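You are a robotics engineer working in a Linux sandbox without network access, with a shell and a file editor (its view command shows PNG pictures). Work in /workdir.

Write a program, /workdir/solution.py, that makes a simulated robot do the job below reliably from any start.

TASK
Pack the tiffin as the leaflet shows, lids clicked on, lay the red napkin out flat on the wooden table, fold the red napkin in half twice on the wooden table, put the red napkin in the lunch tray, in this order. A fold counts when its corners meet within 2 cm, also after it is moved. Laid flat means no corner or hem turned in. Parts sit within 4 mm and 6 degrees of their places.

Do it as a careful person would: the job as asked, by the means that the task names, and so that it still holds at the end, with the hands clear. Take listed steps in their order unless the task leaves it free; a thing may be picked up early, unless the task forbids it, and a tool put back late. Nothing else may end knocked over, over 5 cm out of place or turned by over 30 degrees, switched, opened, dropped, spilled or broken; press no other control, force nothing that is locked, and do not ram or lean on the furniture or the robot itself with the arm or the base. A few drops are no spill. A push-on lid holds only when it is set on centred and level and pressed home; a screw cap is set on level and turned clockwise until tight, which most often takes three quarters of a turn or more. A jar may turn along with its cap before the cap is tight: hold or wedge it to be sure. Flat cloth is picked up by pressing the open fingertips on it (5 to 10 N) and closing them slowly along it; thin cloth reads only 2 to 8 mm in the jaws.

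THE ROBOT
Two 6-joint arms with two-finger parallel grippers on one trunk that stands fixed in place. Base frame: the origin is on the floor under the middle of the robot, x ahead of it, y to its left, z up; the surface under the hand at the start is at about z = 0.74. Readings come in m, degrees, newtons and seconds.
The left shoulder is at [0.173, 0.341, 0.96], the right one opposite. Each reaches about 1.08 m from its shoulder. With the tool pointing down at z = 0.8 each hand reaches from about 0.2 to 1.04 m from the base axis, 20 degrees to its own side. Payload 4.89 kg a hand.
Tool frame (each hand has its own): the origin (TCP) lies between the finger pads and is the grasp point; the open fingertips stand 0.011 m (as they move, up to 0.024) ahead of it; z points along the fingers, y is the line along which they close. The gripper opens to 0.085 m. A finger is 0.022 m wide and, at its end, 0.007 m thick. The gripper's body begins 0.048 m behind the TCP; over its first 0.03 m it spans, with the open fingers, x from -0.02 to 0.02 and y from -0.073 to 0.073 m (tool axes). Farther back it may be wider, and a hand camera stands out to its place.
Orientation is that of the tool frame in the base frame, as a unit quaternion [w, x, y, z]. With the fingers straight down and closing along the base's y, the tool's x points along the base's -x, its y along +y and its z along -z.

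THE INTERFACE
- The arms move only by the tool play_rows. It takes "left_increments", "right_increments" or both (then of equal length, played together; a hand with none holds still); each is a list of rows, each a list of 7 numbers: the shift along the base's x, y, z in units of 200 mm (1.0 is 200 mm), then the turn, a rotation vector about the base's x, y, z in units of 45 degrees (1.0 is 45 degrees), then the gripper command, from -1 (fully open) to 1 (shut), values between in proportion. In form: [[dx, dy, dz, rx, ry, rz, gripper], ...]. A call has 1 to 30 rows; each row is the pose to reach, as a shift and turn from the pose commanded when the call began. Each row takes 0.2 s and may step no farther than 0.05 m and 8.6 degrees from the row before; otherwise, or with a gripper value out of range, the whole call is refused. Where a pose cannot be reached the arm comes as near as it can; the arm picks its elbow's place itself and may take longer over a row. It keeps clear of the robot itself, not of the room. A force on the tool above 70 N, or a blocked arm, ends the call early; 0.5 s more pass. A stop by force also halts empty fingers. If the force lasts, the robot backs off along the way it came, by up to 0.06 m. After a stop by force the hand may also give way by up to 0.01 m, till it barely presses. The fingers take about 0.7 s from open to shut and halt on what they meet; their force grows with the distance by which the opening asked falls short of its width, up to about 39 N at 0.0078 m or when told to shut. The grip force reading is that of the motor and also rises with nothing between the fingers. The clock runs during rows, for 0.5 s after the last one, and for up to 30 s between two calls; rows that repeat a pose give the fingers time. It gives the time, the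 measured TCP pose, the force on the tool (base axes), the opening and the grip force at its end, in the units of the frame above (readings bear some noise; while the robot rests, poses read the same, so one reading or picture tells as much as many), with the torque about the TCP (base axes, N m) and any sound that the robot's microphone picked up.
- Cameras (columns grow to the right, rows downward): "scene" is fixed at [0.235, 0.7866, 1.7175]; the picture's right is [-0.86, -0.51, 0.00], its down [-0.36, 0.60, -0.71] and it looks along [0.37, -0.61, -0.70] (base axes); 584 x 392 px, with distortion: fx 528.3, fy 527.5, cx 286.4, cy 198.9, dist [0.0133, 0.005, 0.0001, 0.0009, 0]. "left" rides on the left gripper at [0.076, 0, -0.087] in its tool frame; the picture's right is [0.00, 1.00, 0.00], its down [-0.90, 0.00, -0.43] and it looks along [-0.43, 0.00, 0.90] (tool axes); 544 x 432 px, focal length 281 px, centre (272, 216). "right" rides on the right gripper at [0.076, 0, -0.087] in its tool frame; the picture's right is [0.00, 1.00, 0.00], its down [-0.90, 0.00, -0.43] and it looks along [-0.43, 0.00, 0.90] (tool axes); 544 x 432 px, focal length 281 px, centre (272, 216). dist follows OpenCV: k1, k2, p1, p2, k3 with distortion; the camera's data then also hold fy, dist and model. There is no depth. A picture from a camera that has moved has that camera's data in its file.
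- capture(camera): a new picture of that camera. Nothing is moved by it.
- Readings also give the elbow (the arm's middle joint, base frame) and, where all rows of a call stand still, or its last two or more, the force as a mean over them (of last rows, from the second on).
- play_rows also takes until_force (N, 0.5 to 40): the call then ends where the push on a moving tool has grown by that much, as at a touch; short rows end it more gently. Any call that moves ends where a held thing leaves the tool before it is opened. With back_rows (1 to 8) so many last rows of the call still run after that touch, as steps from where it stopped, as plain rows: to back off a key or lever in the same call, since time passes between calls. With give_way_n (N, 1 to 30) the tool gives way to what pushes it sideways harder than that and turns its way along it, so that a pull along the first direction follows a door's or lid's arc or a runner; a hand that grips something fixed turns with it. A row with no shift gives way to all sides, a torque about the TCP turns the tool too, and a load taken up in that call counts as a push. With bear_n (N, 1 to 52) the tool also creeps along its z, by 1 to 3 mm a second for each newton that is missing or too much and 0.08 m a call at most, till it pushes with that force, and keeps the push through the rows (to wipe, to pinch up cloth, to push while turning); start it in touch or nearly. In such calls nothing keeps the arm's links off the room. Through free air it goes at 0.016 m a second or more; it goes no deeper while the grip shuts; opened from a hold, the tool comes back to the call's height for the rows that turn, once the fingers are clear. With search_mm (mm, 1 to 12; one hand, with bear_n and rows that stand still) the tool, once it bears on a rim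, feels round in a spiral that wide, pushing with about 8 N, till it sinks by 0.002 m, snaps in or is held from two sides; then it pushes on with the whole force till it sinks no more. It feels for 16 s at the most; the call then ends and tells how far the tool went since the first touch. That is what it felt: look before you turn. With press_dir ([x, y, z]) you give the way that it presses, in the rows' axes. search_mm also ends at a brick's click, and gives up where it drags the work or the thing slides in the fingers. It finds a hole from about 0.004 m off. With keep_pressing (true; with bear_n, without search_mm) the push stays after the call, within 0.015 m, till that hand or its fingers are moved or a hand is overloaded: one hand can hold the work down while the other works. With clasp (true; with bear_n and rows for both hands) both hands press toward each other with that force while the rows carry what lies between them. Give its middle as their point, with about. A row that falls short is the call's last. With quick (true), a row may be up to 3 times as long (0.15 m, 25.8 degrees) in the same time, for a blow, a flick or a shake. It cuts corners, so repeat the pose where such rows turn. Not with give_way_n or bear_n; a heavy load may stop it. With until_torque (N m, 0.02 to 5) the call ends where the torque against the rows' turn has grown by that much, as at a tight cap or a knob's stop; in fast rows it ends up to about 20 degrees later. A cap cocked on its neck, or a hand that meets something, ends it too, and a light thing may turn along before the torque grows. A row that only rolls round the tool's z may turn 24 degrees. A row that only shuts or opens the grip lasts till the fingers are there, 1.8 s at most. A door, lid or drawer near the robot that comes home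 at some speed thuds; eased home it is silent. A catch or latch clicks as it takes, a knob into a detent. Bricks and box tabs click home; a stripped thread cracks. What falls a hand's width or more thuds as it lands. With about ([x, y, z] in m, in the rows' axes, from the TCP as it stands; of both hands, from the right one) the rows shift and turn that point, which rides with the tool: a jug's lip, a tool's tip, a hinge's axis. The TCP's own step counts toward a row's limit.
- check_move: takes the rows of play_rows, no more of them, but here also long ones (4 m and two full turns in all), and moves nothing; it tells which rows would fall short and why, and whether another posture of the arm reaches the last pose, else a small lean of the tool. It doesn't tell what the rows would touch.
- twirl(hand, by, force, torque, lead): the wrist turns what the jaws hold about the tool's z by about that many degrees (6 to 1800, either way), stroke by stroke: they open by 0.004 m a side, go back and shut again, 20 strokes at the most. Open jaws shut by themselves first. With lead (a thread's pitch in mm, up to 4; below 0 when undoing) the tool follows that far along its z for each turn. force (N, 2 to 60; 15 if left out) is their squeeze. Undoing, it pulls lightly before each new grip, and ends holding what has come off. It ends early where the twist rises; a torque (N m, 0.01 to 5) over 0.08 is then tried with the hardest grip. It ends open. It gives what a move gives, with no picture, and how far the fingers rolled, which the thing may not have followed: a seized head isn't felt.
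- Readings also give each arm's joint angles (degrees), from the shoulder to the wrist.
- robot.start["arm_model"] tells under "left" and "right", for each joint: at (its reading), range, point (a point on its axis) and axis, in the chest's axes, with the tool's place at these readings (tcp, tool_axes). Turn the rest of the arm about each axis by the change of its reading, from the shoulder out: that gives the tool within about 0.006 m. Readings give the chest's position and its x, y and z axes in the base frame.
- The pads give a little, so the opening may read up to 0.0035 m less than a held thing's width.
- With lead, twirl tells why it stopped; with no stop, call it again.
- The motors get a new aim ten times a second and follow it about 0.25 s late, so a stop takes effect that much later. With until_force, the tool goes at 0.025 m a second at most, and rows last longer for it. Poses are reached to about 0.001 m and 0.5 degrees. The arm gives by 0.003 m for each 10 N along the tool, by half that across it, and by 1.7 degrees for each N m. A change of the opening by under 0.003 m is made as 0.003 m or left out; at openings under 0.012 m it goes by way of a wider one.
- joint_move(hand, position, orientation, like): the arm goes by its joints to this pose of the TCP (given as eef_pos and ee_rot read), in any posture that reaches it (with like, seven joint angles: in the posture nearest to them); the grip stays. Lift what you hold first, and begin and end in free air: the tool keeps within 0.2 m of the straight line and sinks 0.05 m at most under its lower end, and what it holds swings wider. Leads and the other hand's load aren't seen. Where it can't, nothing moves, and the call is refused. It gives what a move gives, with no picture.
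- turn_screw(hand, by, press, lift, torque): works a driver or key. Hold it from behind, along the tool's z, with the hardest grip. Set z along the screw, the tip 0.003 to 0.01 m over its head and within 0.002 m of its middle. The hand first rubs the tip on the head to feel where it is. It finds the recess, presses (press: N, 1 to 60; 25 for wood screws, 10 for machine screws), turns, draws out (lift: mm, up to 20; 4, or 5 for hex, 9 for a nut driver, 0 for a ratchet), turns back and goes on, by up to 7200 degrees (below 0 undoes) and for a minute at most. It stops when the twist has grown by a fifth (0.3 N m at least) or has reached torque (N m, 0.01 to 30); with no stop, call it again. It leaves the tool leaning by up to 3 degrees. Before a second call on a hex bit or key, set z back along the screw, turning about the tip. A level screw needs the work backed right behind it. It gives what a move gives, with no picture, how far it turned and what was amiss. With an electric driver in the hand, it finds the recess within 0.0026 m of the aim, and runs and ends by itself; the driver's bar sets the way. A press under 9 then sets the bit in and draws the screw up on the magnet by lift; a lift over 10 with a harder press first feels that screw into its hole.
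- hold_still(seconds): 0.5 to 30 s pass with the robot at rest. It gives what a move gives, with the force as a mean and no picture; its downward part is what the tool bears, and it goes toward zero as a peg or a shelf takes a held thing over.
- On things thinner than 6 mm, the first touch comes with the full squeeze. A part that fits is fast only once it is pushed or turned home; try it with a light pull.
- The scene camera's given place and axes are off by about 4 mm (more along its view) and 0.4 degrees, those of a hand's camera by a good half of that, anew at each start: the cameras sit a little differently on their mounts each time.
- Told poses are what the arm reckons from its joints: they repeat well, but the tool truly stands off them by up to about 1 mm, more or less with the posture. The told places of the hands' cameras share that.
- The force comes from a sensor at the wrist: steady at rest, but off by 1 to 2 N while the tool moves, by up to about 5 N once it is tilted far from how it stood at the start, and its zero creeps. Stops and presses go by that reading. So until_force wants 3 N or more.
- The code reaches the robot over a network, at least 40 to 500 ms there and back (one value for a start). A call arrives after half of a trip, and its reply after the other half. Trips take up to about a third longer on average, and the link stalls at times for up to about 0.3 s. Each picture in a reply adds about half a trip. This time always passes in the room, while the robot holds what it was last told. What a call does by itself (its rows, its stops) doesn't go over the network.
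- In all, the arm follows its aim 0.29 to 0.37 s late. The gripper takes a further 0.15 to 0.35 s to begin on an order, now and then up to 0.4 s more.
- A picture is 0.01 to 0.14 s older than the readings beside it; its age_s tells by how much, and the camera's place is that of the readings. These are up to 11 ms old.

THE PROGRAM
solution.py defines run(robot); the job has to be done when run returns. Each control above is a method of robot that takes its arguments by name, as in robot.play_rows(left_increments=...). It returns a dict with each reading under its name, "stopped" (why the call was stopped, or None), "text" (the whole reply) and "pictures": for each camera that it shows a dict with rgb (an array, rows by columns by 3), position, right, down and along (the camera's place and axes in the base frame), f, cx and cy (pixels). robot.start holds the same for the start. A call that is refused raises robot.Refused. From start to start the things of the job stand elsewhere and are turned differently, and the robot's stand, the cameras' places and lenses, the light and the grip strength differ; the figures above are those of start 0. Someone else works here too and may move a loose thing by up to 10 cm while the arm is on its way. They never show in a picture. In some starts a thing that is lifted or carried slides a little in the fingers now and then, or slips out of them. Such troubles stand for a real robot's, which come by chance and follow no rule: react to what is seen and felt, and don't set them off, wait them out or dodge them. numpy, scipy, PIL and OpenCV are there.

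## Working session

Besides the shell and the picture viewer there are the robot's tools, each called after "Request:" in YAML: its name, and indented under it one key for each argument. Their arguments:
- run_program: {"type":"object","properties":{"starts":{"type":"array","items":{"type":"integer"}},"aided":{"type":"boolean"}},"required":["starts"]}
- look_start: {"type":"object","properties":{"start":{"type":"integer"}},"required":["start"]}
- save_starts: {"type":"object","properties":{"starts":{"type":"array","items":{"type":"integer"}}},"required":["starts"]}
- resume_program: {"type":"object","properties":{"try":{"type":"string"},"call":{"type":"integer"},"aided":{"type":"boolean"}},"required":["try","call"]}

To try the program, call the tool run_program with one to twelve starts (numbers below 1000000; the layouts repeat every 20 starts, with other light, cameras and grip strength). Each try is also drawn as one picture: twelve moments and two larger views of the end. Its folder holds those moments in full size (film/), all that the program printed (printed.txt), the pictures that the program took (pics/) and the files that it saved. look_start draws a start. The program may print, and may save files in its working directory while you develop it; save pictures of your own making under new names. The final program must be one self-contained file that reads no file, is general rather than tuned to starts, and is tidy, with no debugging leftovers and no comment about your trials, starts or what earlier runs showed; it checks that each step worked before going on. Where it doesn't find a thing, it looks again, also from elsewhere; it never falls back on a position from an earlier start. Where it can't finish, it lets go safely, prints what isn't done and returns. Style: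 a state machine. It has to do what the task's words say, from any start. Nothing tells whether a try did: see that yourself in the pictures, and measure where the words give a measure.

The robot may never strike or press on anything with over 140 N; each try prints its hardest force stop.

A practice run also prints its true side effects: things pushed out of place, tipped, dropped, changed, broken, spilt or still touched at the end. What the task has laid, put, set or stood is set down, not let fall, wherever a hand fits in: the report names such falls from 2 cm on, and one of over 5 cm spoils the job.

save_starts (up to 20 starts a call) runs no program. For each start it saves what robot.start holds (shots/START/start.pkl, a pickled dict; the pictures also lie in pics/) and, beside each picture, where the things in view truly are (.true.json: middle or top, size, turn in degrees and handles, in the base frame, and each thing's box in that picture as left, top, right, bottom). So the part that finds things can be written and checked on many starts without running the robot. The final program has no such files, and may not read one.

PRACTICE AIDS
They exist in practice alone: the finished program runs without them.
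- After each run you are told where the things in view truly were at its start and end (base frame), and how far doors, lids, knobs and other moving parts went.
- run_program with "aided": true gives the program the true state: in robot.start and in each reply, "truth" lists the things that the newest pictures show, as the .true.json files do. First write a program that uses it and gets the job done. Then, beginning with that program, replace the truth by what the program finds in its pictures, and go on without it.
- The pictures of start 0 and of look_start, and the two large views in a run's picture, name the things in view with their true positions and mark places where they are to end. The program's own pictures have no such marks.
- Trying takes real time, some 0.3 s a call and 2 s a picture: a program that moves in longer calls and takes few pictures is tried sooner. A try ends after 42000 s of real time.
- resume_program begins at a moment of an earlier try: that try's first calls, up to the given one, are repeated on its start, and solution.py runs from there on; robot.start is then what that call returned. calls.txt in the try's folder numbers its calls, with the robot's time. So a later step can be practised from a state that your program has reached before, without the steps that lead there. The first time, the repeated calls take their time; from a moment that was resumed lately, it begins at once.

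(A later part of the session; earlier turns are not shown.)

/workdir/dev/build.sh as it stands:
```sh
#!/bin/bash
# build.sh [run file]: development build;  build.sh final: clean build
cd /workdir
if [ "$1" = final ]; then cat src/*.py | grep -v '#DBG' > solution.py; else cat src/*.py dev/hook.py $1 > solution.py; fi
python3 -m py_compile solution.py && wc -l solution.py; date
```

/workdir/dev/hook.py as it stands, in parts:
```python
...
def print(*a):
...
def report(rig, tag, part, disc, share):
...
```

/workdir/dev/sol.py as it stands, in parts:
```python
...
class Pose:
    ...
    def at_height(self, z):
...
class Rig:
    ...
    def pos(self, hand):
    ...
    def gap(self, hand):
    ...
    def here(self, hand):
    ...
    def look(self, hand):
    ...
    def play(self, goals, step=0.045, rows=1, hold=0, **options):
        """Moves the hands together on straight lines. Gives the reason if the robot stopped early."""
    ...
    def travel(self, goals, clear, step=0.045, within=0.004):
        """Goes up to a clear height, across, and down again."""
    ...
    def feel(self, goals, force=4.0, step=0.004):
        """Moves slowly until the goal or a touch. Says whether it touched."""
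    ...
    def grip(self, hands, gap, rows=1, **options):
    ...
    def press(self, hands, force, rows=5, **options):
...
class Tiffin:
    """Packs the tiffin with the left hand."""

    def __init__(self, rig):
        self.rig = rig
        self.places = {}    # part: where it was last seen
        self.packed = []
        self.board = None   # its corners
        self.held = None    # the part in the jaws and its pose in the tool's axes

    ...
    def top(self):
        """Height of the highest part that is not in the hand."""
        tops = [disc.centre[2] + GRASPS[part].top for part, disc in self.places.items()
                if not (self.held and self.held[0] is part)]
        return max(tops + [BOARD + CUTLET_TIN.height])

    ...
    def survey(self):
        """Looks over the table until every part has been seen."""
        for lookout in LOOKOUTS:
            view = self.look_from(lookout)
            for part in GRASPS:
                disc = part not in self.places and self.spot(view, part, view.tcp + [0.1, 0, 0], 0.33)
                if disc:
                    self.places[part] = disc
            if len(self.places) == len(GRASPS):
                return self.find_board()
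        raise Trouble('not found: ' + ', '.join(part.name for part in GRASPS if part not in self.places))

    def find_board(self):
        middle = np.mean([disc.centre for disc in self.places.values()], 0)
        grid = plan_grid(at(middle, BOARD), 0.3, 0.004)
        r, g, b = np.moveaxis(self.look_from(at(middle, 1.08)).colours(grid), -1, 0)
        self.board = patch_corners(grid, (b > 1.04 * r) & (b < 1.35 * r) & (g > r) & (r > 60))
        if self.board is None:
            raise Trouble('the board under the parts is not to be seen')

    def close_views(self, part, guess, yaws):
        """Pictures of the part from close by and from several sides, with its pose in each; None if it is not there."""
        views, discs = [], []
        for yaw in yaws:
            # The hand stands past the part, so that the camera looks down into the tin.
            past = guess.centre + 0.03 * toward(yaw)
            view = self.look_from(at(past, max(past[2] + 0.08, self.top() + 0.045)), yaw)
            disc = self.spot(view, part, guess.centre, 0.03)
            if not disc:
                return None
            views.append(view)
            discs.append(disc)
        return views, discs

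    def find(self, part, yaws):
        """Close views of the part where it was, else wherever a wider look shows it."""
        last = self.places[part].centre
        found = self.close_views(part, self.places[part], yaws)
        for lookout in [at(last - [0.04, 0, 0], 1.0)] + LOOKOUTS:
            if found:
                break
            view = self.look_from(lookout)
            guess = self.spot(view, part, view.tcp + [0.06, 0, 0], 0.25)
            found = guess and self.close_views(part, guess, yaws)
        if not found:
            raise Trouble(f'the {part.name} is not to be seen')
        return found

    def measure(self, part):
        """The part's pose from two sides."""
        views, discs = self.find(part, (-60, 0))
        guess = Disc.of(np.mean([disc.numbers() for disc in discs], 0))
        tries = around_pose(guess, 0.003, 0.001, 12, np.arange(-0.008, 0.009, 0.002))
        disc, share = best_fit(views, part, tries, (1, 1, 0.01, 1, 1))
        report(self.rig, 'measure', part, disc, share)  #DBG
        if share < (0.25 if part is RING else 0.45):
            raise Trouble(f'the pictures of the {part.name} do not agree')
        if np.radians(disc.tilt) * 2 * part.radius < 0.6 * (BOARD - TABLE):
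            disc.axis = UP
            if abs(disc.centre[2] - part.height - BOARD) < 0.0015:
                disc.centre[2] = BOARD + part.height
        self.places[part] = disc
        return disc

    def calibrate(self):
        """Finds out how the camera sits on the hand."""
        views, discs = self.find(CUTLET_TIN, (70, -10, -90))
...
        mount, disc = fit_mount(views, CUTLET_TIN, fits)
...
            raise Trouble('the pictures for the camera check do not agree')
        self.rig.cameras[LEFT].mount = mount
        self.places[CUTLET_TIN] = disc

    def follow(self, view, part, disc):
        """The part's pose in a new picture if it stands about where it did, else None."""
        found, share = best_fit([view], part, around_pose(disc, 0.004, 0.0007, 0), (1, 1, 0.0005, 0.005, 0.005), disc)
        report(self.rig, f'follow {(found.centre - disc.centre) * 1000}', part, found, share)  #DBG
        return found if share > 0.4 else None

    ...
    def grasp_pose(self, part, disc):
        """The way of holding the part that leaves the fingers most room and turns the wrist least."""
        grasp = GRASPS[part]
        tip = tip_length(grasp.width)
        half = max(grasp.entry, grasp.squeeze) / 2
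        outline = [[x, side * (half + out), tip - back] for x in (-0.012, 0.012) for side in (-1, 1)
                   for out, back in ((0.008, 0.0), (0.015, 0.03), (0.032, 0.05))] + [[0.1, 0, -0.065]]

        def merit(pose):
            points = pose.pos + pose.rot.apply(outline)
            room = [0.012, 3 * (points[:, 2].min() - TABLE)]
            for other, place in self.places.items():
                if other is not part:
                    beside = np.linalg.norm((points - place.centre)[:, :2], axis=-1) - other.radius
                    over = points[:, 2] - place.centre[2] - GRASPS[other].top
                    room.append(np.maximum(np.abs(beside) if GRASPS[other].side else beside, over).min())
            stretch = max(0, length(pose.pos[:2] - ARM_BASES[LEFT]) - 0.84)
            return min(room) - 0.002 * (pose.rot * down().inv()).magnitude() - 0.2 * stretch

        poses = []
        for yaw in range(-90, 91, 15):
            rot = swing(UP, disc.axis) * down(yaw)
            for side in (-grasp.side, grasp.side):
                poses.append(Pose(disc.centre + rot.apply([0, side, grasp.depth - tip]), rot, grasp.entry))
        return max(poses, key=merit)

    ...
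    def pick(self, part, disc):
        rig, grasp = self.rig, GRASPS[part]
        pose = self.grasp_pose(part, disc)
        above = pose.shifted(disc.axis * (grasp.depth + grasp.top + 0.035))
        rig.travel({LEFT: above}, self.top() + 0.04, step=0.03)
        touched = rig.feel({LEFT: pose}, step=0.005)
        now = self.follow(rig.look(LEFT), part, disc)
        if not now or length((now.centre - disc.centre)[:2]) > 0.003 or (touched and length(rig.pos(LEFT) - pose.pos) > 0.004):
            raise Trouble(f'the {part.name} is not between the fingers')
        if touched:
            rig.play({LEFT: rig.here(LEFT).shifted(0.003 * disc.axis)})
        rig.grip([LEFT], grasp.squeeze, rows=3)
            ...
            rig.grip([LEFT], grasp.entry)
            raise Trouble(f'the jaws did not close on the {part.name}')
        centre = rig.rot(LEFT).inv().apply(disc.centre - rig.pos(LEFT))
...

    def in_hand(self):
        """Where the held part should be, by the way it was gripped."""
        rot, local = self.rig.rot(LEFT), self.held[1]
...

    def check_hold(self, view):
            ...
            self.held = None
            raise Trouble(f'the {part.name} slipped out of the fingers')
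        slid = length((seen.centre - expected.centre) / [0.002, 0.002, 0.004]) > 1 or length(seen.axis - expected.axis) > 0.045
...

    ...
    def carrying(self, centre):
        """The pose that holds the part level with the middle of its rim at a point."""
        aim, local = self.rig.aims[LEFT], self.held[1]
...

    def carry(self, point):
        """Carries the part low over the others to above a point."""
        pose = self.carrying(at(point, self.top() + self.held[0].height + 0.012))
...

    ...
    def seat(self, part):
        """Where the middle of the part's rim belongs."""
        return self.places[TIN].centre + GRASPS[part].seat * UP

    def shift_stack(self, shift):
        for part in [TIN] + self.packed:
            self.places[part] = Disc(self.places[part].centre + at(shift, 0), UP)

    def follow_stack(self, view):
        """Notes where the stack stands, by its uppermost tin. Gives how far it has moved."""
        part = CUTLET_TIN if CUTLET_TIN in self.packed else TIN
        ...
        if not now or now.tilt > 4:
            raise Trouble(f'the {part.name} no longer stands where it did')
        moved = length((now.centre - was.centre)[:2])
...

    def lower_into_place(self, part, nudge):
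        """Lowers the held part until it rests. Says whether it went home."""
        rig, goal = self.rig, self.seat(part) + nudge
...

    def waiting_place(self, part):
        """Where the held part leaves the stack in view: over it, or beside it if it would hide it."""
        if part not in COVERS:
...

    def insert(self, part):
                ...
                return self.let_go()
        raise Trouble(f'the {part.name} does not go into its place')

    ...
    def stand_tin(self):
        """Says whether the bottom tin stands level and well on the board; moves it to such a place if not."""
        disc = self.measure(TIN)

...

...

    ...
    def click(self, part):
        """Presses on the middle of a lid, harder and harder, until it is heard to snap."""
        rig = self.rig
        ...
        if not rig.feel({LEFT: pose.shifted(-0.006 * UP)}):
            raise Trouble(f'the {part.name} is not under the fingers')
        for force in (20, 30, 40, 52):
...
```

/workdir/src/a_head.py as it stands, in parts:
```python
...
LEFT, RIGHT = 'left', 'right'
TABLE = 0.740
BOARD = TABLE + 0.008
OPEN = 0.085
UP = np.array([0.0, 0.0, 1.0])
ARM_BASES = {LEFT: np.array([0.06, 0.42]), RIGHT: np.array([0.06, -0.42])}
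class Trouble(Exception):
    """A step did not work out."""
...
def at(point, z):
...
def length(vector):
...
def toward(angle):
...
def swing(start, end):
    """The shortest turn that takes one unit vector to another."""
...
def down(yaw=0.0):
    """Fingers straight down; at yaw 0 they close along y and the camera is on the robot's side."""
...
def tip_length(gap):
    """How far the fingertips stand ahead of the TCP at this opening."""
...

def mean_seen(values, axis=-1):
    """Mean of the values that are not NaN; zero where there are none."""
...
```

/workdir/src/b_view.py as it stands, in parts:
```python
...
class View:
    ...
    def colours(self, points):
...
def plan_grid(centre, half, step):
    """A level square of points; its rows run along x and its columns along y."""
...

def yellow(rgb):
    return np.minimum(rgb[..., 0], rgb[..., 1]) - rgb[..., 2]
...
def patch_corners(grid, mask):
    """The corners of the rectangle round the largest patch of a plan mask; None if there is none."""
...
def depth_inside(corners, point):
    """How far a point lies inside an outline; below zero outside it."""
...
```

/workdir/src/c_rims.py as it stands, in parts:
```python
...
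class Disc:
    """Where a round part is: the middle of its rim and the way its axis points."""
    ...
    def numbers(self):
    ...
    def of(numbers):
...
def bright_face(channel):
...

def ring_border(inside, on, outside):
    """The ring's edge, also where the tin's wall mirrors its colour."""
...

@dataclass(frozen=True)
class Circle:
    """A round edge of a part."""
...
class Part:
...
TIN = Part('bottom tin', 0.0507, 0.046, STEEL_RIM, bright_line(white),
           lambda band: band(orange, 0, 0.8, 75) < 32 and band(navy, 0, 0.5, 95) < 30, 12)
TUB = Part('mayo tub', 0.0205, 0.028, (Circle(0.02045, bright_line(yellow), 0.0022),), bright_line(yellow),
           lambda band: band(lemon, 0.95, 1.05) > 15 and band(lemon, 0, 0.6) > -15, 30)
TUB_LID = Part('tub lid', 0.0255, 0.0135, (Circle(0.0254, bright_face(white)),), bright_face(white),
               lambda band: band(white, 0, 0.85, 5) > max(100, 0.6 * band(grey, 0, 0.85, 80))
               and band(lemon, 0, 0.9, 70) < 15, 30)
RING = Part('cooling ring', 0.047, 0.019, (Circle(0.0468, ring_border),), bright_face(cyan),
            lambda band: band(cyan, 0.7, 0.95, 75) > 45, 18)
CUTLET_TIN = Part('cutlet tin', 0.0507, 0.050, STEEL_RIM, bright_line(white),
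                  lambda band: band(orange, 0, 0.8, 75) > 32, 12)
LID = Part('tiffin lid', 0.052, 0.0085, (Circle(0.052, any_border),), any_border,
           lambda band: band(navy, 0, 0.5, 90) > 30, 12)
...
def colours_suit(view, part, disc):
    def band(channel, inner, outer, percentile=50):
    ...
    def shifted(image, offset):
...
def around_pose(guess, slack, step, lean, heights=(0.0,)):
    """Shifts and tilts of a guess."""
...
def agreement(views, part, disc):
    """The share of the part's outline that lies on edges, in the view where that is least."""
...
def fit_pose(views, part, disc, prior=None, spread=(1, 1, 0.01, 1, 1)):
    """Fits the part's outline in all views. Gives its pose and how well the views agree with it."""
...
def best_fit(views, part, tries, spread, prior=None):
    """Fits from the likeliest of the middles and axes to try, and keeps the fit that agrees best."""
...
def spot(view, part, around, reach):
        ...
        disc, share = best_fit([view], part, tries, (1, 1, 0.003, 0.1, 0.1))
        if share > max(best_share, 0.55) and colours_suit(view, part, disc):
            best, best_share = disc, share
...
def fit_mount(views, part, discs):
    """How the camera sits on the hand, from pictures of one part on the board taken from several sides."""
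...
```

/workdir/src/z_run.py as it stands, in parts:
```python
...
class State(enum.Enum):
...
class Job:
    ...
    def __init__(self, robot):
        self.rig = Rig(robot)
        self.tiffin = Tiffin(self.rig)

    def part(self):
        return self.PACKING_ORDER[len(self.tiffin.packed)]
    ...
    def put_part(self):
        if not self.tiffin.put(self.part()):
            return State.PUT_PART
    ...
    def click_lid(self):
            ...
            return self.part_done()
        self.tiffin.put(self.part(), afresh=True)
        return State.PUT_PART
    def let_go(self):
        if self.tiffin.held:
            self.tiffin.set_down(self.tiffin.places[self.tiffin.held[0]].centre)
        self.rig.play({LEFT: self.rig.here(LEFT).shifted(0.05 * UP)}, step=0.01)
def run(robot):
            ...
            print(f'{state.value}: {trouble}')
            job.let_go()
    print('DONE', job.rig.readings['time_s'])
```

```bash
cd /workdir && python3 - <<'E'
p='src/c_rims.py'; s=open(p).read()
a=s.index("def ring_border"); b=s.index("@dataclass(frozen=True)\nclass Circle")
s=s[:a]+s[b:]
s=s.replace("""RING = Part('cooling ring', 0.047, 0.019, (Circle(0.0468, ring_border),), bright_face(cyan),
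            lambda band: band(cyan, 0.7, 0.95, 75) > 45, 18)
""","""RING = Part('cooling ring', 0.047, 0.019, (Circle(0.0469, bright_face(cyan), 0.0015),), bright_face(cyan),
            lambda band: band(cyan, 0.7, 0.95, 75) > 40, 18)
SUNK_RING = Part('cooling ring', 0.046, 0.019, (Circle(0.0453, bright_face(blue)),), bright_face(blue),
                 lambda band: band(cyan, 0.7, 0.95, 75) > 20, 6)
""")
s=s.replace("""        if share > max(best_share, 0.55) and colours_suit(view, part, disc):""","""        if share > max(best_share, 0.55) and disc.tilt < part.lean + 10 and colours_suit(view, part, disc):""")
open(p,'w').write(s)
p='src/b_view.py'; s=open(p).read()
s=s.replace('''def yellow(rgb):''','''def blue(rgb):
    return rgb[..., 2]


def yellow(rgb):''')
open(p,'w').write(s)
E
cat > src/e_tiffin.py <<'E'
# ---------------------------------------------------------------- packing the tiffin

@dataclass(frozen=True)
class Grasp:
    entry: float        # opening on the way down
    squeeze: float      # opening asked for to hold the part
    width: float        # what the jaws then read
    leeway: float       # by how much that reading may differ
    release: float      # opening that lets it go
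    depth: float        # of the fingertips under the traced rim
    seat: float         # height of that rim over the bottom tin's rim, once the part is in its place
    top: float = 0.0    # of the part's highest point over the traced rim
    side: float = 0.0   # of the jaws from the part's axis


GRASPS = {
    TIN: Grasp(0.024, 0.0, 0.0042, 0.0027, 0.018, 0.018, 0.0, side=0.0505),
    TUB: Grasp(0.060, 0.039, 0.0437, 0.0027, 0.052, 0.015, -0.015),
    TUB_LID: Grasp(0.066, 0.047, 0.0517, 0.0027, 0.059, 0.010, -0.008),
    RING: Grasp(0.016, 0.048, 0.047, 0.005, 0.028, 0.0045, -0.023, top=0.002),
    CUTLET_TIN: Grasp(0.022, 0.0, 0.0042, 0.0027, 0.018, 0.018, 0.043, side=0.0505),
    LID: Grasp(0.050, 0.0, 0.026, 0.003, 0.045, -0.011, 0.0455, top=0.026),
}
COVERS = (CUTLET_TIN, LID)
LOOKOUTS = [(0.52, 0.27, 1.10), (0.55, 0.40, 1.05), (0.55, 0.14, 1.05), (0.72, 0.36, 1.02), (0.72, 0.18, 1.02),
            (0.42, 0.30, 1.02), (0.60, -0.02, 1.08), (0.60, 0.55, 1.08)]
CLICKS = ('snap', 'click')


class Tiffin:
    """Packs the tiffin with the left hand."""

    def __init__(self, rig):
        self.rig = rig
        self.places = {}    # part: where it was last seen
        self.packed = []
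        self.board = None   # its corners
        self.held = None    # the part in the jaws
        self.offset = None  # of the middle of its rim, in the tool's axes

    # -- looking

    def top(self):
        """Height of the highest part that is not in the hand."""
        tops = [disc.centre[2] + GRASPS[part].top for part, disc in self.places.items() if part is not self.held]
        return max(tops + [BOARD + CUTLET_TIN.height])

    def seat(self, part):
        """Where the middle of the part's rim belongs."""
        return self.places[TIN].centre + GRASPS[part].seat * UP

    def look_from(self, pos, yaw=0.0):
        self.rig.travel({LEFT: Pose(np.array(pos), down(yaw), OPEN)}, self.top() + 0.045, within=0.15)
        return self.rig.look(LEFT)

    def looks(self, part, point):
        """How a part looks at a point: down in the tin the ring shows only its top face."""
        return SUNK_RING if part is RING and TIN in self.places and length(point - self.seat(RING)) < 0.01 else part

    def spot(self, view, part, around, reach):
        """Seeks the part at the height of a point first, then at the other heights where it could lie."""
        loose = BOARD + part.height
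        highest = loose if part is TIN else max(BOARD + TIN.height + GRASPS[part].seat, loose + TIN.height)
        fits = []
        for z in [around[2], *np.arange(loose, highest + 0.01, 0.014)]:
            fits.append(spot(view, self.looks(part, at(around, z)), at(around, z), reach))
            if fits[-1][1] > 0.7 or part not in self.places:
                break
        return max(fits, key=lambda fit: fit[1])[0]

    def spot_anywhere(self, view, part):
        return self.spot(view, part, at(view.tcp + [0.08, 0, 0], BOARD + part.height), view.tcp[2] - BOARD)

    def survey(self):
        """Looks over the table until every part has been seen."""
        for lookout in LOOKOUTS:
            view = self.look_from(lookout)
            for part in GRASPS:
                disc = part not in self.places and self.spot_anywhere(view, part)
                if disc:
                    self.places[part] = disc
            if len(self.places) == len(GRASPS):
                return self.find_board()
        raise Trouble('not found: ' + ', '.join(part.name for part in GRASPS if part not in self.places))

    def find_board(self):
        middle = np.mean([disc.centre for disc in self.places.values()], 0)
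        grid = plan_grid(at(middle, BOARD), 0.3, 0.004)
        for shift in (0.0, -0.08, 0.08):
            r, g, b = np.moveaxis(self.look_from(at(middle + [shift, 0, 0], 1.08)).colours(grid), -1, 0)
            self.board = patch_corners(grid, (b > 1.04 * r) & (b < 1.35 * r) & (g > r) & (r > 60))
            if self.board is not None and depth_inside(self.board, self.board.mean(0)) > TIN.radius:
                return
        raise Trouble('the board under the parts is not to be seen')

    def close_views(self, part, guess, yaws):
        """Pictures of the part from close by and from several sides, with its pose in each; None if it is not there."""
        views, discs = [], []
        for yaw in yaws:
            # The hand stands past the part, so that the camera looks down into the tin.
            view = self.look_from(at(guess + 0.03 * toward(yaw), max(guess[2] + 0.08, self.top() + 0.045)), yaw)
            disc = self.spot(view, part, guess, 0.03)
            if not disc:
                return None
            views.append(view)
            discs.append(disc)
        return views, discs

    def guesses(self, part):
        """Places to seek a part: where it was, where a wider look shows it, in the stack, all over the table."""
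        last = self.places[part].centre
        yield last
        for count, lookout in enumerate([at(last - [0.04, 0, 0], 1.02)] + LOOKOUTS):
            disc = self.spot_anywhere(self.look_from(lookout), part)
            if disc:
                yield disc.centre
            if count == 0 and part is not TIN:
                yield self.seat(part)

    def find(self, part, yaws):
        for guess in self.guesses(part):
            found = self.close_views(part, guess, yaws)
            if found:
                return found
        raise Trouble(f'the {part.name} is not to be seen')

    def measure(self, part):
        """The part's pose from two sides."""
        views, discs = self.find(part, (-60, 0))
        guess = Disc.of(np.mean([disc.numbers() for disc in discs], 0))
        tries = around_pose(guess, 0.003, 0.001, 12, np.arange(-0.008, 0.009, 0.002))
        disc, share = best_fit(views, self.looks(part, guess.centre), tries, (1, 1, 0.01, 1, 1))
        report(self.rig, 'measure', part, disc, share)  #DBG
        if share < 0.45:
            self.places[part] = discs[-1]
            raise Trouble(f'the pictures of the {part.name} do not agree')
        if np.radians(disc.tilt) * 2 * part.radius < 0.6 * (BOARD - TABLE):
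            disc.axis = UP
            if abs(disc.centre[2] - part.height - BOARD) < 0.0015:
                disc.centre[2] = BOARD + part.height
        self.places[part] = disc
        return disc

    def calibrate(self):
        """Finds out how the camera sits on the hand."""
        views, discs = self.find(CUTLET_TIN, (70, -10, -90))
        fits = [fit_pose([view], CUTLET_TIN, disc)[0] for view, disc in zip(views, discs)]
        mount, disc = fit_mount(views, CUTLET_TIN, fits)
        report(self.rig, f'mount {mount * 1000}', CUTLET_TIN, disc, agreement(views, CUTLET_TIN, disc))  #DBG
        if length(mount[:3]) > 0.015 or agreement(views, CUTLET_TIN, disc) < 0.45:
            raise Trouble('the pictures for the camera check do not agree')
        self.rig.cameras[LEFT].mount = mount
        self.places[CUTLET_TIN] = disc

    def follow(self, view, part, disc, height_spread=0.0005):
        """How far the part is from where it is expected, if a picture shows it about there and so tilted; else None."""
        spread = (1, 1, height_spread, 0.005, 0.005)
        found, share = best_fit([view], part, around_pose(disc, 0.004, 0.0007, 0), spread, disc)
        report(self.rig, f'follow {(found.centre - disc.centre) * 1000}', part, found, share)  #DBG
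        return at(found.centre - disc.centre, 0) if share > 0.4 else None

    def shift_stack(self, shift):
        for part in [TIN] + self.packed:
            self.places[part] = Disc(self.places[part].centre + at(shift, 0), UP)

    def follow_stack(self, view):
        """Notes where the stack stands, by its uppermost tin. Gives how far it has moved."""
        part = CUTLET_TIN if CUTLET_TIN in self.packed else TIN
        shift = self.follow(view, part, Disc(self.seat(part), UP))
        if shift is None:
            now = spot(view, part, self.seat(part), 0.12)[0]
            if not now or now.tilt > 4:
                raise Trouble(f'the {part.name} no longer stands where it did')
            shift = at(now.centre - self.seat(part), 0)
        if length(shift) > 0.0015:
            self.shift_stack(shift)
        return length(shift)

    def room(self, part, point):
        """How much room a part would have all round, standing on the board at a point."""
        gaps = [length((point - place.centre)[:2]) - other.radius - part.radius
                for other, place in self.places.items() if other is not part and other not in self.packed]
        return min(gaps + [depth_inside(self.board, point) - 0.7 * part.radius])

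    def free_spot(self, part):
        points = plan_grid(at(self.board.mean(0), BOARD), 0.15, 0.005).reshape(-1, 3)
        return max(points, key=lambda point: self.room(part, point) - 0.3 * stretch(LEFT, point))

    # -- picking up

    def grasp_pose(self, part, disc):
        """The way of holding the part that leaves the fingers most room and turns the wrist least."""
        grasp = GRASPS[part]
        tip = tip_length(grasp.width)
        half = max(grasp.entry, grasp.squeeze) / 2
        hull = [[x, side * (half + out), tip - back] for x in (-0.012, 0.012) for side in (-1, 1)
                for out, back in ((0.008, 0.0), (0.015, 0.03), (0.032, 0.05))] + [[0.1, 0, -0.065]]

        def merit(pose):
            points = pose.pos + pose.rot.apply(hull)
            room = [0.012, 3 * (points[:, 2].min() - TABLE)]
            for other, place in self.places.items():
                if other is not part:
                    beside = np.linalg.norm((points - place.centre)[:, :2], axis=-1) - other.radius
                    over = points[:, 2] - place.centre[2] - GRASPS[other].top
                    room.append(np.maximum(np.abs(beside) if GRASPS[other].side else beside, over).min())
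            return min(room) - 0.002 * (pose.rot * down().inv()).magnitude() - 0.2 * stretch(LEFT, pose.pos)

        poses = []
        for yaw, side in itertools.product(range(-90, 91, 15), (-grasp.side, grasp.side)):
            rot = swing(UP, disc.axis) * down(yaw)
            poses.append(Pose(disc.centre + rot.apply([0, side, grasp.depth - tip]), rot, grasp.entry))
        return max(poses, key=merit)

    def jaws_hold(self, part):
        return abs(self.rig.gap(LEFT) - GRASPS[part].width) < GRASPS[part].leeway

    def pick(self, part, disc):
        rig, grasp = self.rig, GRASPS[part]
        pose = self.grasp_pose(part, disc)
        rig.travel({LEFT: pose.shifted(disc.axis * (grasp.depth + grasp.top + 0.035))}, self.top() + 0.04, step=0.03)
        touched = rig.feel({LEFT: pose}, step=0.005)
        shift = self.follow(rig.look(LEFT), part, disc)
        if shift is None or length(shift) > 0.003 or (touched and length(rig.pos(LEFT) - pose.pos) > 0.004):
            raise Trouble(f'the {part.name} is not between the fingers')
        if touched:
            rig.play({LEFT: rig.here(LEFT).shifted(0.003 * disc.axis)})
        rig.grip([LEFT], grasp.squeeze, rows=3)
        if not self.jaws_hold(part):
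            rig.grip([LEFT], grasp.squeeze)
        if not self.jaws_hold(part):
            rig.grip([LEFT], grasp.entry)
            raise Trouble(f'the jaws did not close on the {part.name}')
        self.held, self.offset = part, rig.rot(LEFT).inv().apply(disc.centre - rig.pos(LEFT))
        self.offset[1] = np.sign(self.offset[1]) * grasp.side

    def in_hand(self):
        """Where the held part should be, by the way it was gripped."""
        rot = self.rig.rot(LEFT)
        return Disc(self.rig.pos(LEFT) + rot.apply(self.offset), rot.apply(-UP))

    def check_hold(self, view):
        """Makes sure that the part still sits in the jaws as it was gripped."""
        part, expected = self.held, self.in_hand()
        shift = self.follow(view, part, expected, height_spread=0.001)
        if shift is None and part is RING and not colours_suit(view, part, expected):
            self.held = None
        if shift is None or length(shift) > 0.002:
            raise Trouble(f'the {part.name} has slipped')

    # -- setting down

    def carrying(self, centre):
        """The pose that holds the part level with the middle of its rim at a point."""
        aim = self.rig.aims[LEFT]
        rot = swing(aim.rot.apply(-UP), UP) * aim.rot
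        return Pose(centre - rot.apply(self.offset), rot, aim.gap)

    def carry(self, point):
        """Carries the part low over the others to above a point."""
        part = self.held
        pose = self.carrying(at(point, self.top() + part.height + 0.01))
        self.rig.travel({LEFT: pose}, pose.pos[2], step=0.02, within=0.0015)
        if not self.jaws_hold(part):
            self.held = None
            raise Trouble(f'the {part.name} slipped out of the fingers')

    def let_go(self):
        rig, grasp = self.rig, GRASPS[self.held]
        rig.grip([LEFT], grasp.release, rows=3)
        self.held = None
        away = rig.rot(LEFT).apply([0, 0, -(grasp.depth + grasp.top + 0.025)])
        rig.play({LEFT: rig.here(LEFT).shifted(away)}, step=0.008)

    def set_down(self):
        """Stands the held part on a free spot of the board."""
        part = self.held
        point = self.free_spot(part)
        self.carry(point)
        self.rig.feel({LEFT: self.carrying(at(point, TABLE + part.height - 0.004))})
        self.places[part] = Disc(at(point, BOARD + part.height), UP)
        self.let_go()

    def waiting_place(self, part):
        """Where the held part leaves the stack in view: over it, or beside it if it would hide it."""
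        if part not in COVERS:
            return self.seat(part)
        aside = self.rig.rot(LEFT).apply([0, 0.105, 0])
        side = self.offset[1] if GRASPS[part].side else aside @ (self.rig.pos(LEFT) - self.seat(part))
        return self.seat(part) + np.copysign(1, side) * aside

    def lower_into_place(self, part, nudge):
        """Lowers the held part until it rests. Says whether it went home."""
        rig, goal = self.rig, self.seat(part) + nudge
        self.carry(goal)
        if part is RING:
            # The fingers are inside the ring, so they can only go down as far as the tub's lid.
            pose = self.carrying(goal).at_height(self.seat(TUB_LID)[2] + tip_length(GRASPS[RING].release))
            rig.feel({LEFT: pose}, step=0.003)
            home = rig.pos(LEFT)[2] < pose.pos[2] + 0.005
        else:
            rests = rig.feel({LEFT: self.carrying(goal - 0.008 * UP)}, step=0.003)
            home = rests and self.in_hand().centre[2] < goal[2] + 0.003
            print('   short', round((self.in_hand().centre[2] - goal[2]) * 1000, 1), rests)  #DBG
        return home and (part in COVERS or self.follow_stack(rig.look(LEFT)) < 0.003)

    def insert(self, part, nudge):
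        for _ in range(3):
            self.carry(self.waiting_place(part))
            view = self.rig.look(LEFT)
            self.check_hold(view)
            if self.follow_stack(view) < 0.004:
                break
        if not self.lower_into_place(part, nudge):
            raise Trouble(f'the {part.name} does not go into its place')
        self.places[part] = Disc(self.seat(part), UP)
        self.let_go()

    # -- the steps

    def stand_tin(self):
        """Says whether the bottom tin stands level and well on the board; moves it to such a place if not."""
        if CUTLET_TIN in self.packed:
            self.shift_stack(self.measure(CUTLET_TIN).centre - self.seat(CUTLET_TIN))
            return True
        disc = self.measure(TIN)
        self.shift_stack(np.zeros(3))
        no_better_place = self.room(TIN, self.free_spot(TIN)) < 0.012
        if disc.tilt < 2 and (depth_inside(self.board, disc.centre) > 0.7 * TIN.radius or no_better_place):
            return True
        self.pick(TIN, disc)
        self.set_down()
        return False

    def put(self, part, failures):
        """Says whether a part is seen to sit in its place; moves it there, or to a level spot first, if not."""
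        disc = self.measure(part)
        miss = disc.centre - self.seat(part)
        if part in COVERS and abs(miss[2]) < 0.0025 and disc.tilt < 2:
            # Only a cover that is nested in the stack lies this low and level.
            self.shift_stack(miss)
        elif part not in COVERS and length(miss[:2]) < 0.01:
            self.follow_stack(self.rig.look(LEFT))
        miss = disc.centre - self.seat(part)
        if length(miss[:2]) < 0.004 and abs(miss[2]) < 0.0035 and disc.tilt < 6:
            return True
        self.place(part, failures)
        return False

    def place(self, part, failures):
        """Moves a part to its seat, aiming a little to one side after repeated failures."""
        disc = self.places[part]
        self.pick(part, disc)
        self.rig.sounds = ''
        if disc.tilt > 2:
            self.set_down()
        else:
            self.insert(part, 0.0013 * toward(137 * failures) * (failures > 2))

    def click(self, part):
        """Presses on the middle of a lid, harder and harder, until it is heard to snap."""
        rig = self.rig
        pose = Pose(self.seat(part) + (GRASPS[part].top + tip_length(0)) * UP, down(), 0.0)
        rig.travel({LEFT: pose.shifted(0.03 * UP)}, self.top() + 0.04)
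        rig.grip([LEFT], 0.0)
        if not rig.feel({LEFT: pose.shifted(-0.007 * UP)}) or rig.pos(LEFT)[2] > pose.pos[2] + 0.004:
            raise Trouble(f'the {part.name} is not under the fingers')
        for force in (20, 30, 40, 52):
            rig.press([LEFT], force, rows=6)
            if any(sound in rig.sounds for sound in CLICKS):
                break
        rig.play({LEFT: pose.shifted(0.05 * UP)}, step=0.01)
        return any(sound in rig.sounds for sound in CLICKS)


E
python3 - <<'E'
p='/workdir/src/e_tiffin.py'; s=open(p).read()
s=s.replace('''        for part in [TIN] + self.packed:
            self.places[part] = Disc(self.places[part].centre + at(shift, 0), UP)
''','''        self.places[TIN].centre += at(shift, 0)
        for part in self.packed:
            self.places[part] = Disc(self.seat(part), UP)
''')
open(p,'w').write(s)
p='/workdir/src/a_head.py'; s=open(p).read()
s=s.replace('''def mean_seen(''','''def stretch(hand, point):
    """How far a point lies beyond the easy reach of a hand that points straight down."""
    return max(0.0, length(point[:2] - ARM_BASES[hand]) - 0.84)


def mean_seen(''')
open(p,'w').write(s)
p='/workdir/src/z_run.py'; s=open(p).read()
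s=s.replace("self.tiffin.put(self.part()):","self.tiffin.put(self.part(), self.failures[self.part()]):")
s=s.replace("self.tiffin.put(self.part(), afresh=True)","self.tiffin.place(self.part(), self.failures[self.part()])")
s=s.replace("self.tiffin.set_down(self.tiffin.places[self.tiffin.held[0]].centre)","self.tiffin.set_down()")
s=s.replace("        self.tiffin = Tiffin(self.rig)\n","        self.tiffin = Tiffin(self.rig)\n        self.failures = collections.Counter()\n")
s=s.replace("> 6:","> 12:").replace("            job.let_go()\n","            job.let_go()\n            job.failures[job.part()] += 1\n            if state in (State.PUT_PART, State.CLICK_LID): state = State.STAND_TIN\n")
open(p,'w').write(s)
E
dev/build.sh
```

```text
1016 solution.py
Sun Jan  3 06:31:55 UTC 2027
```

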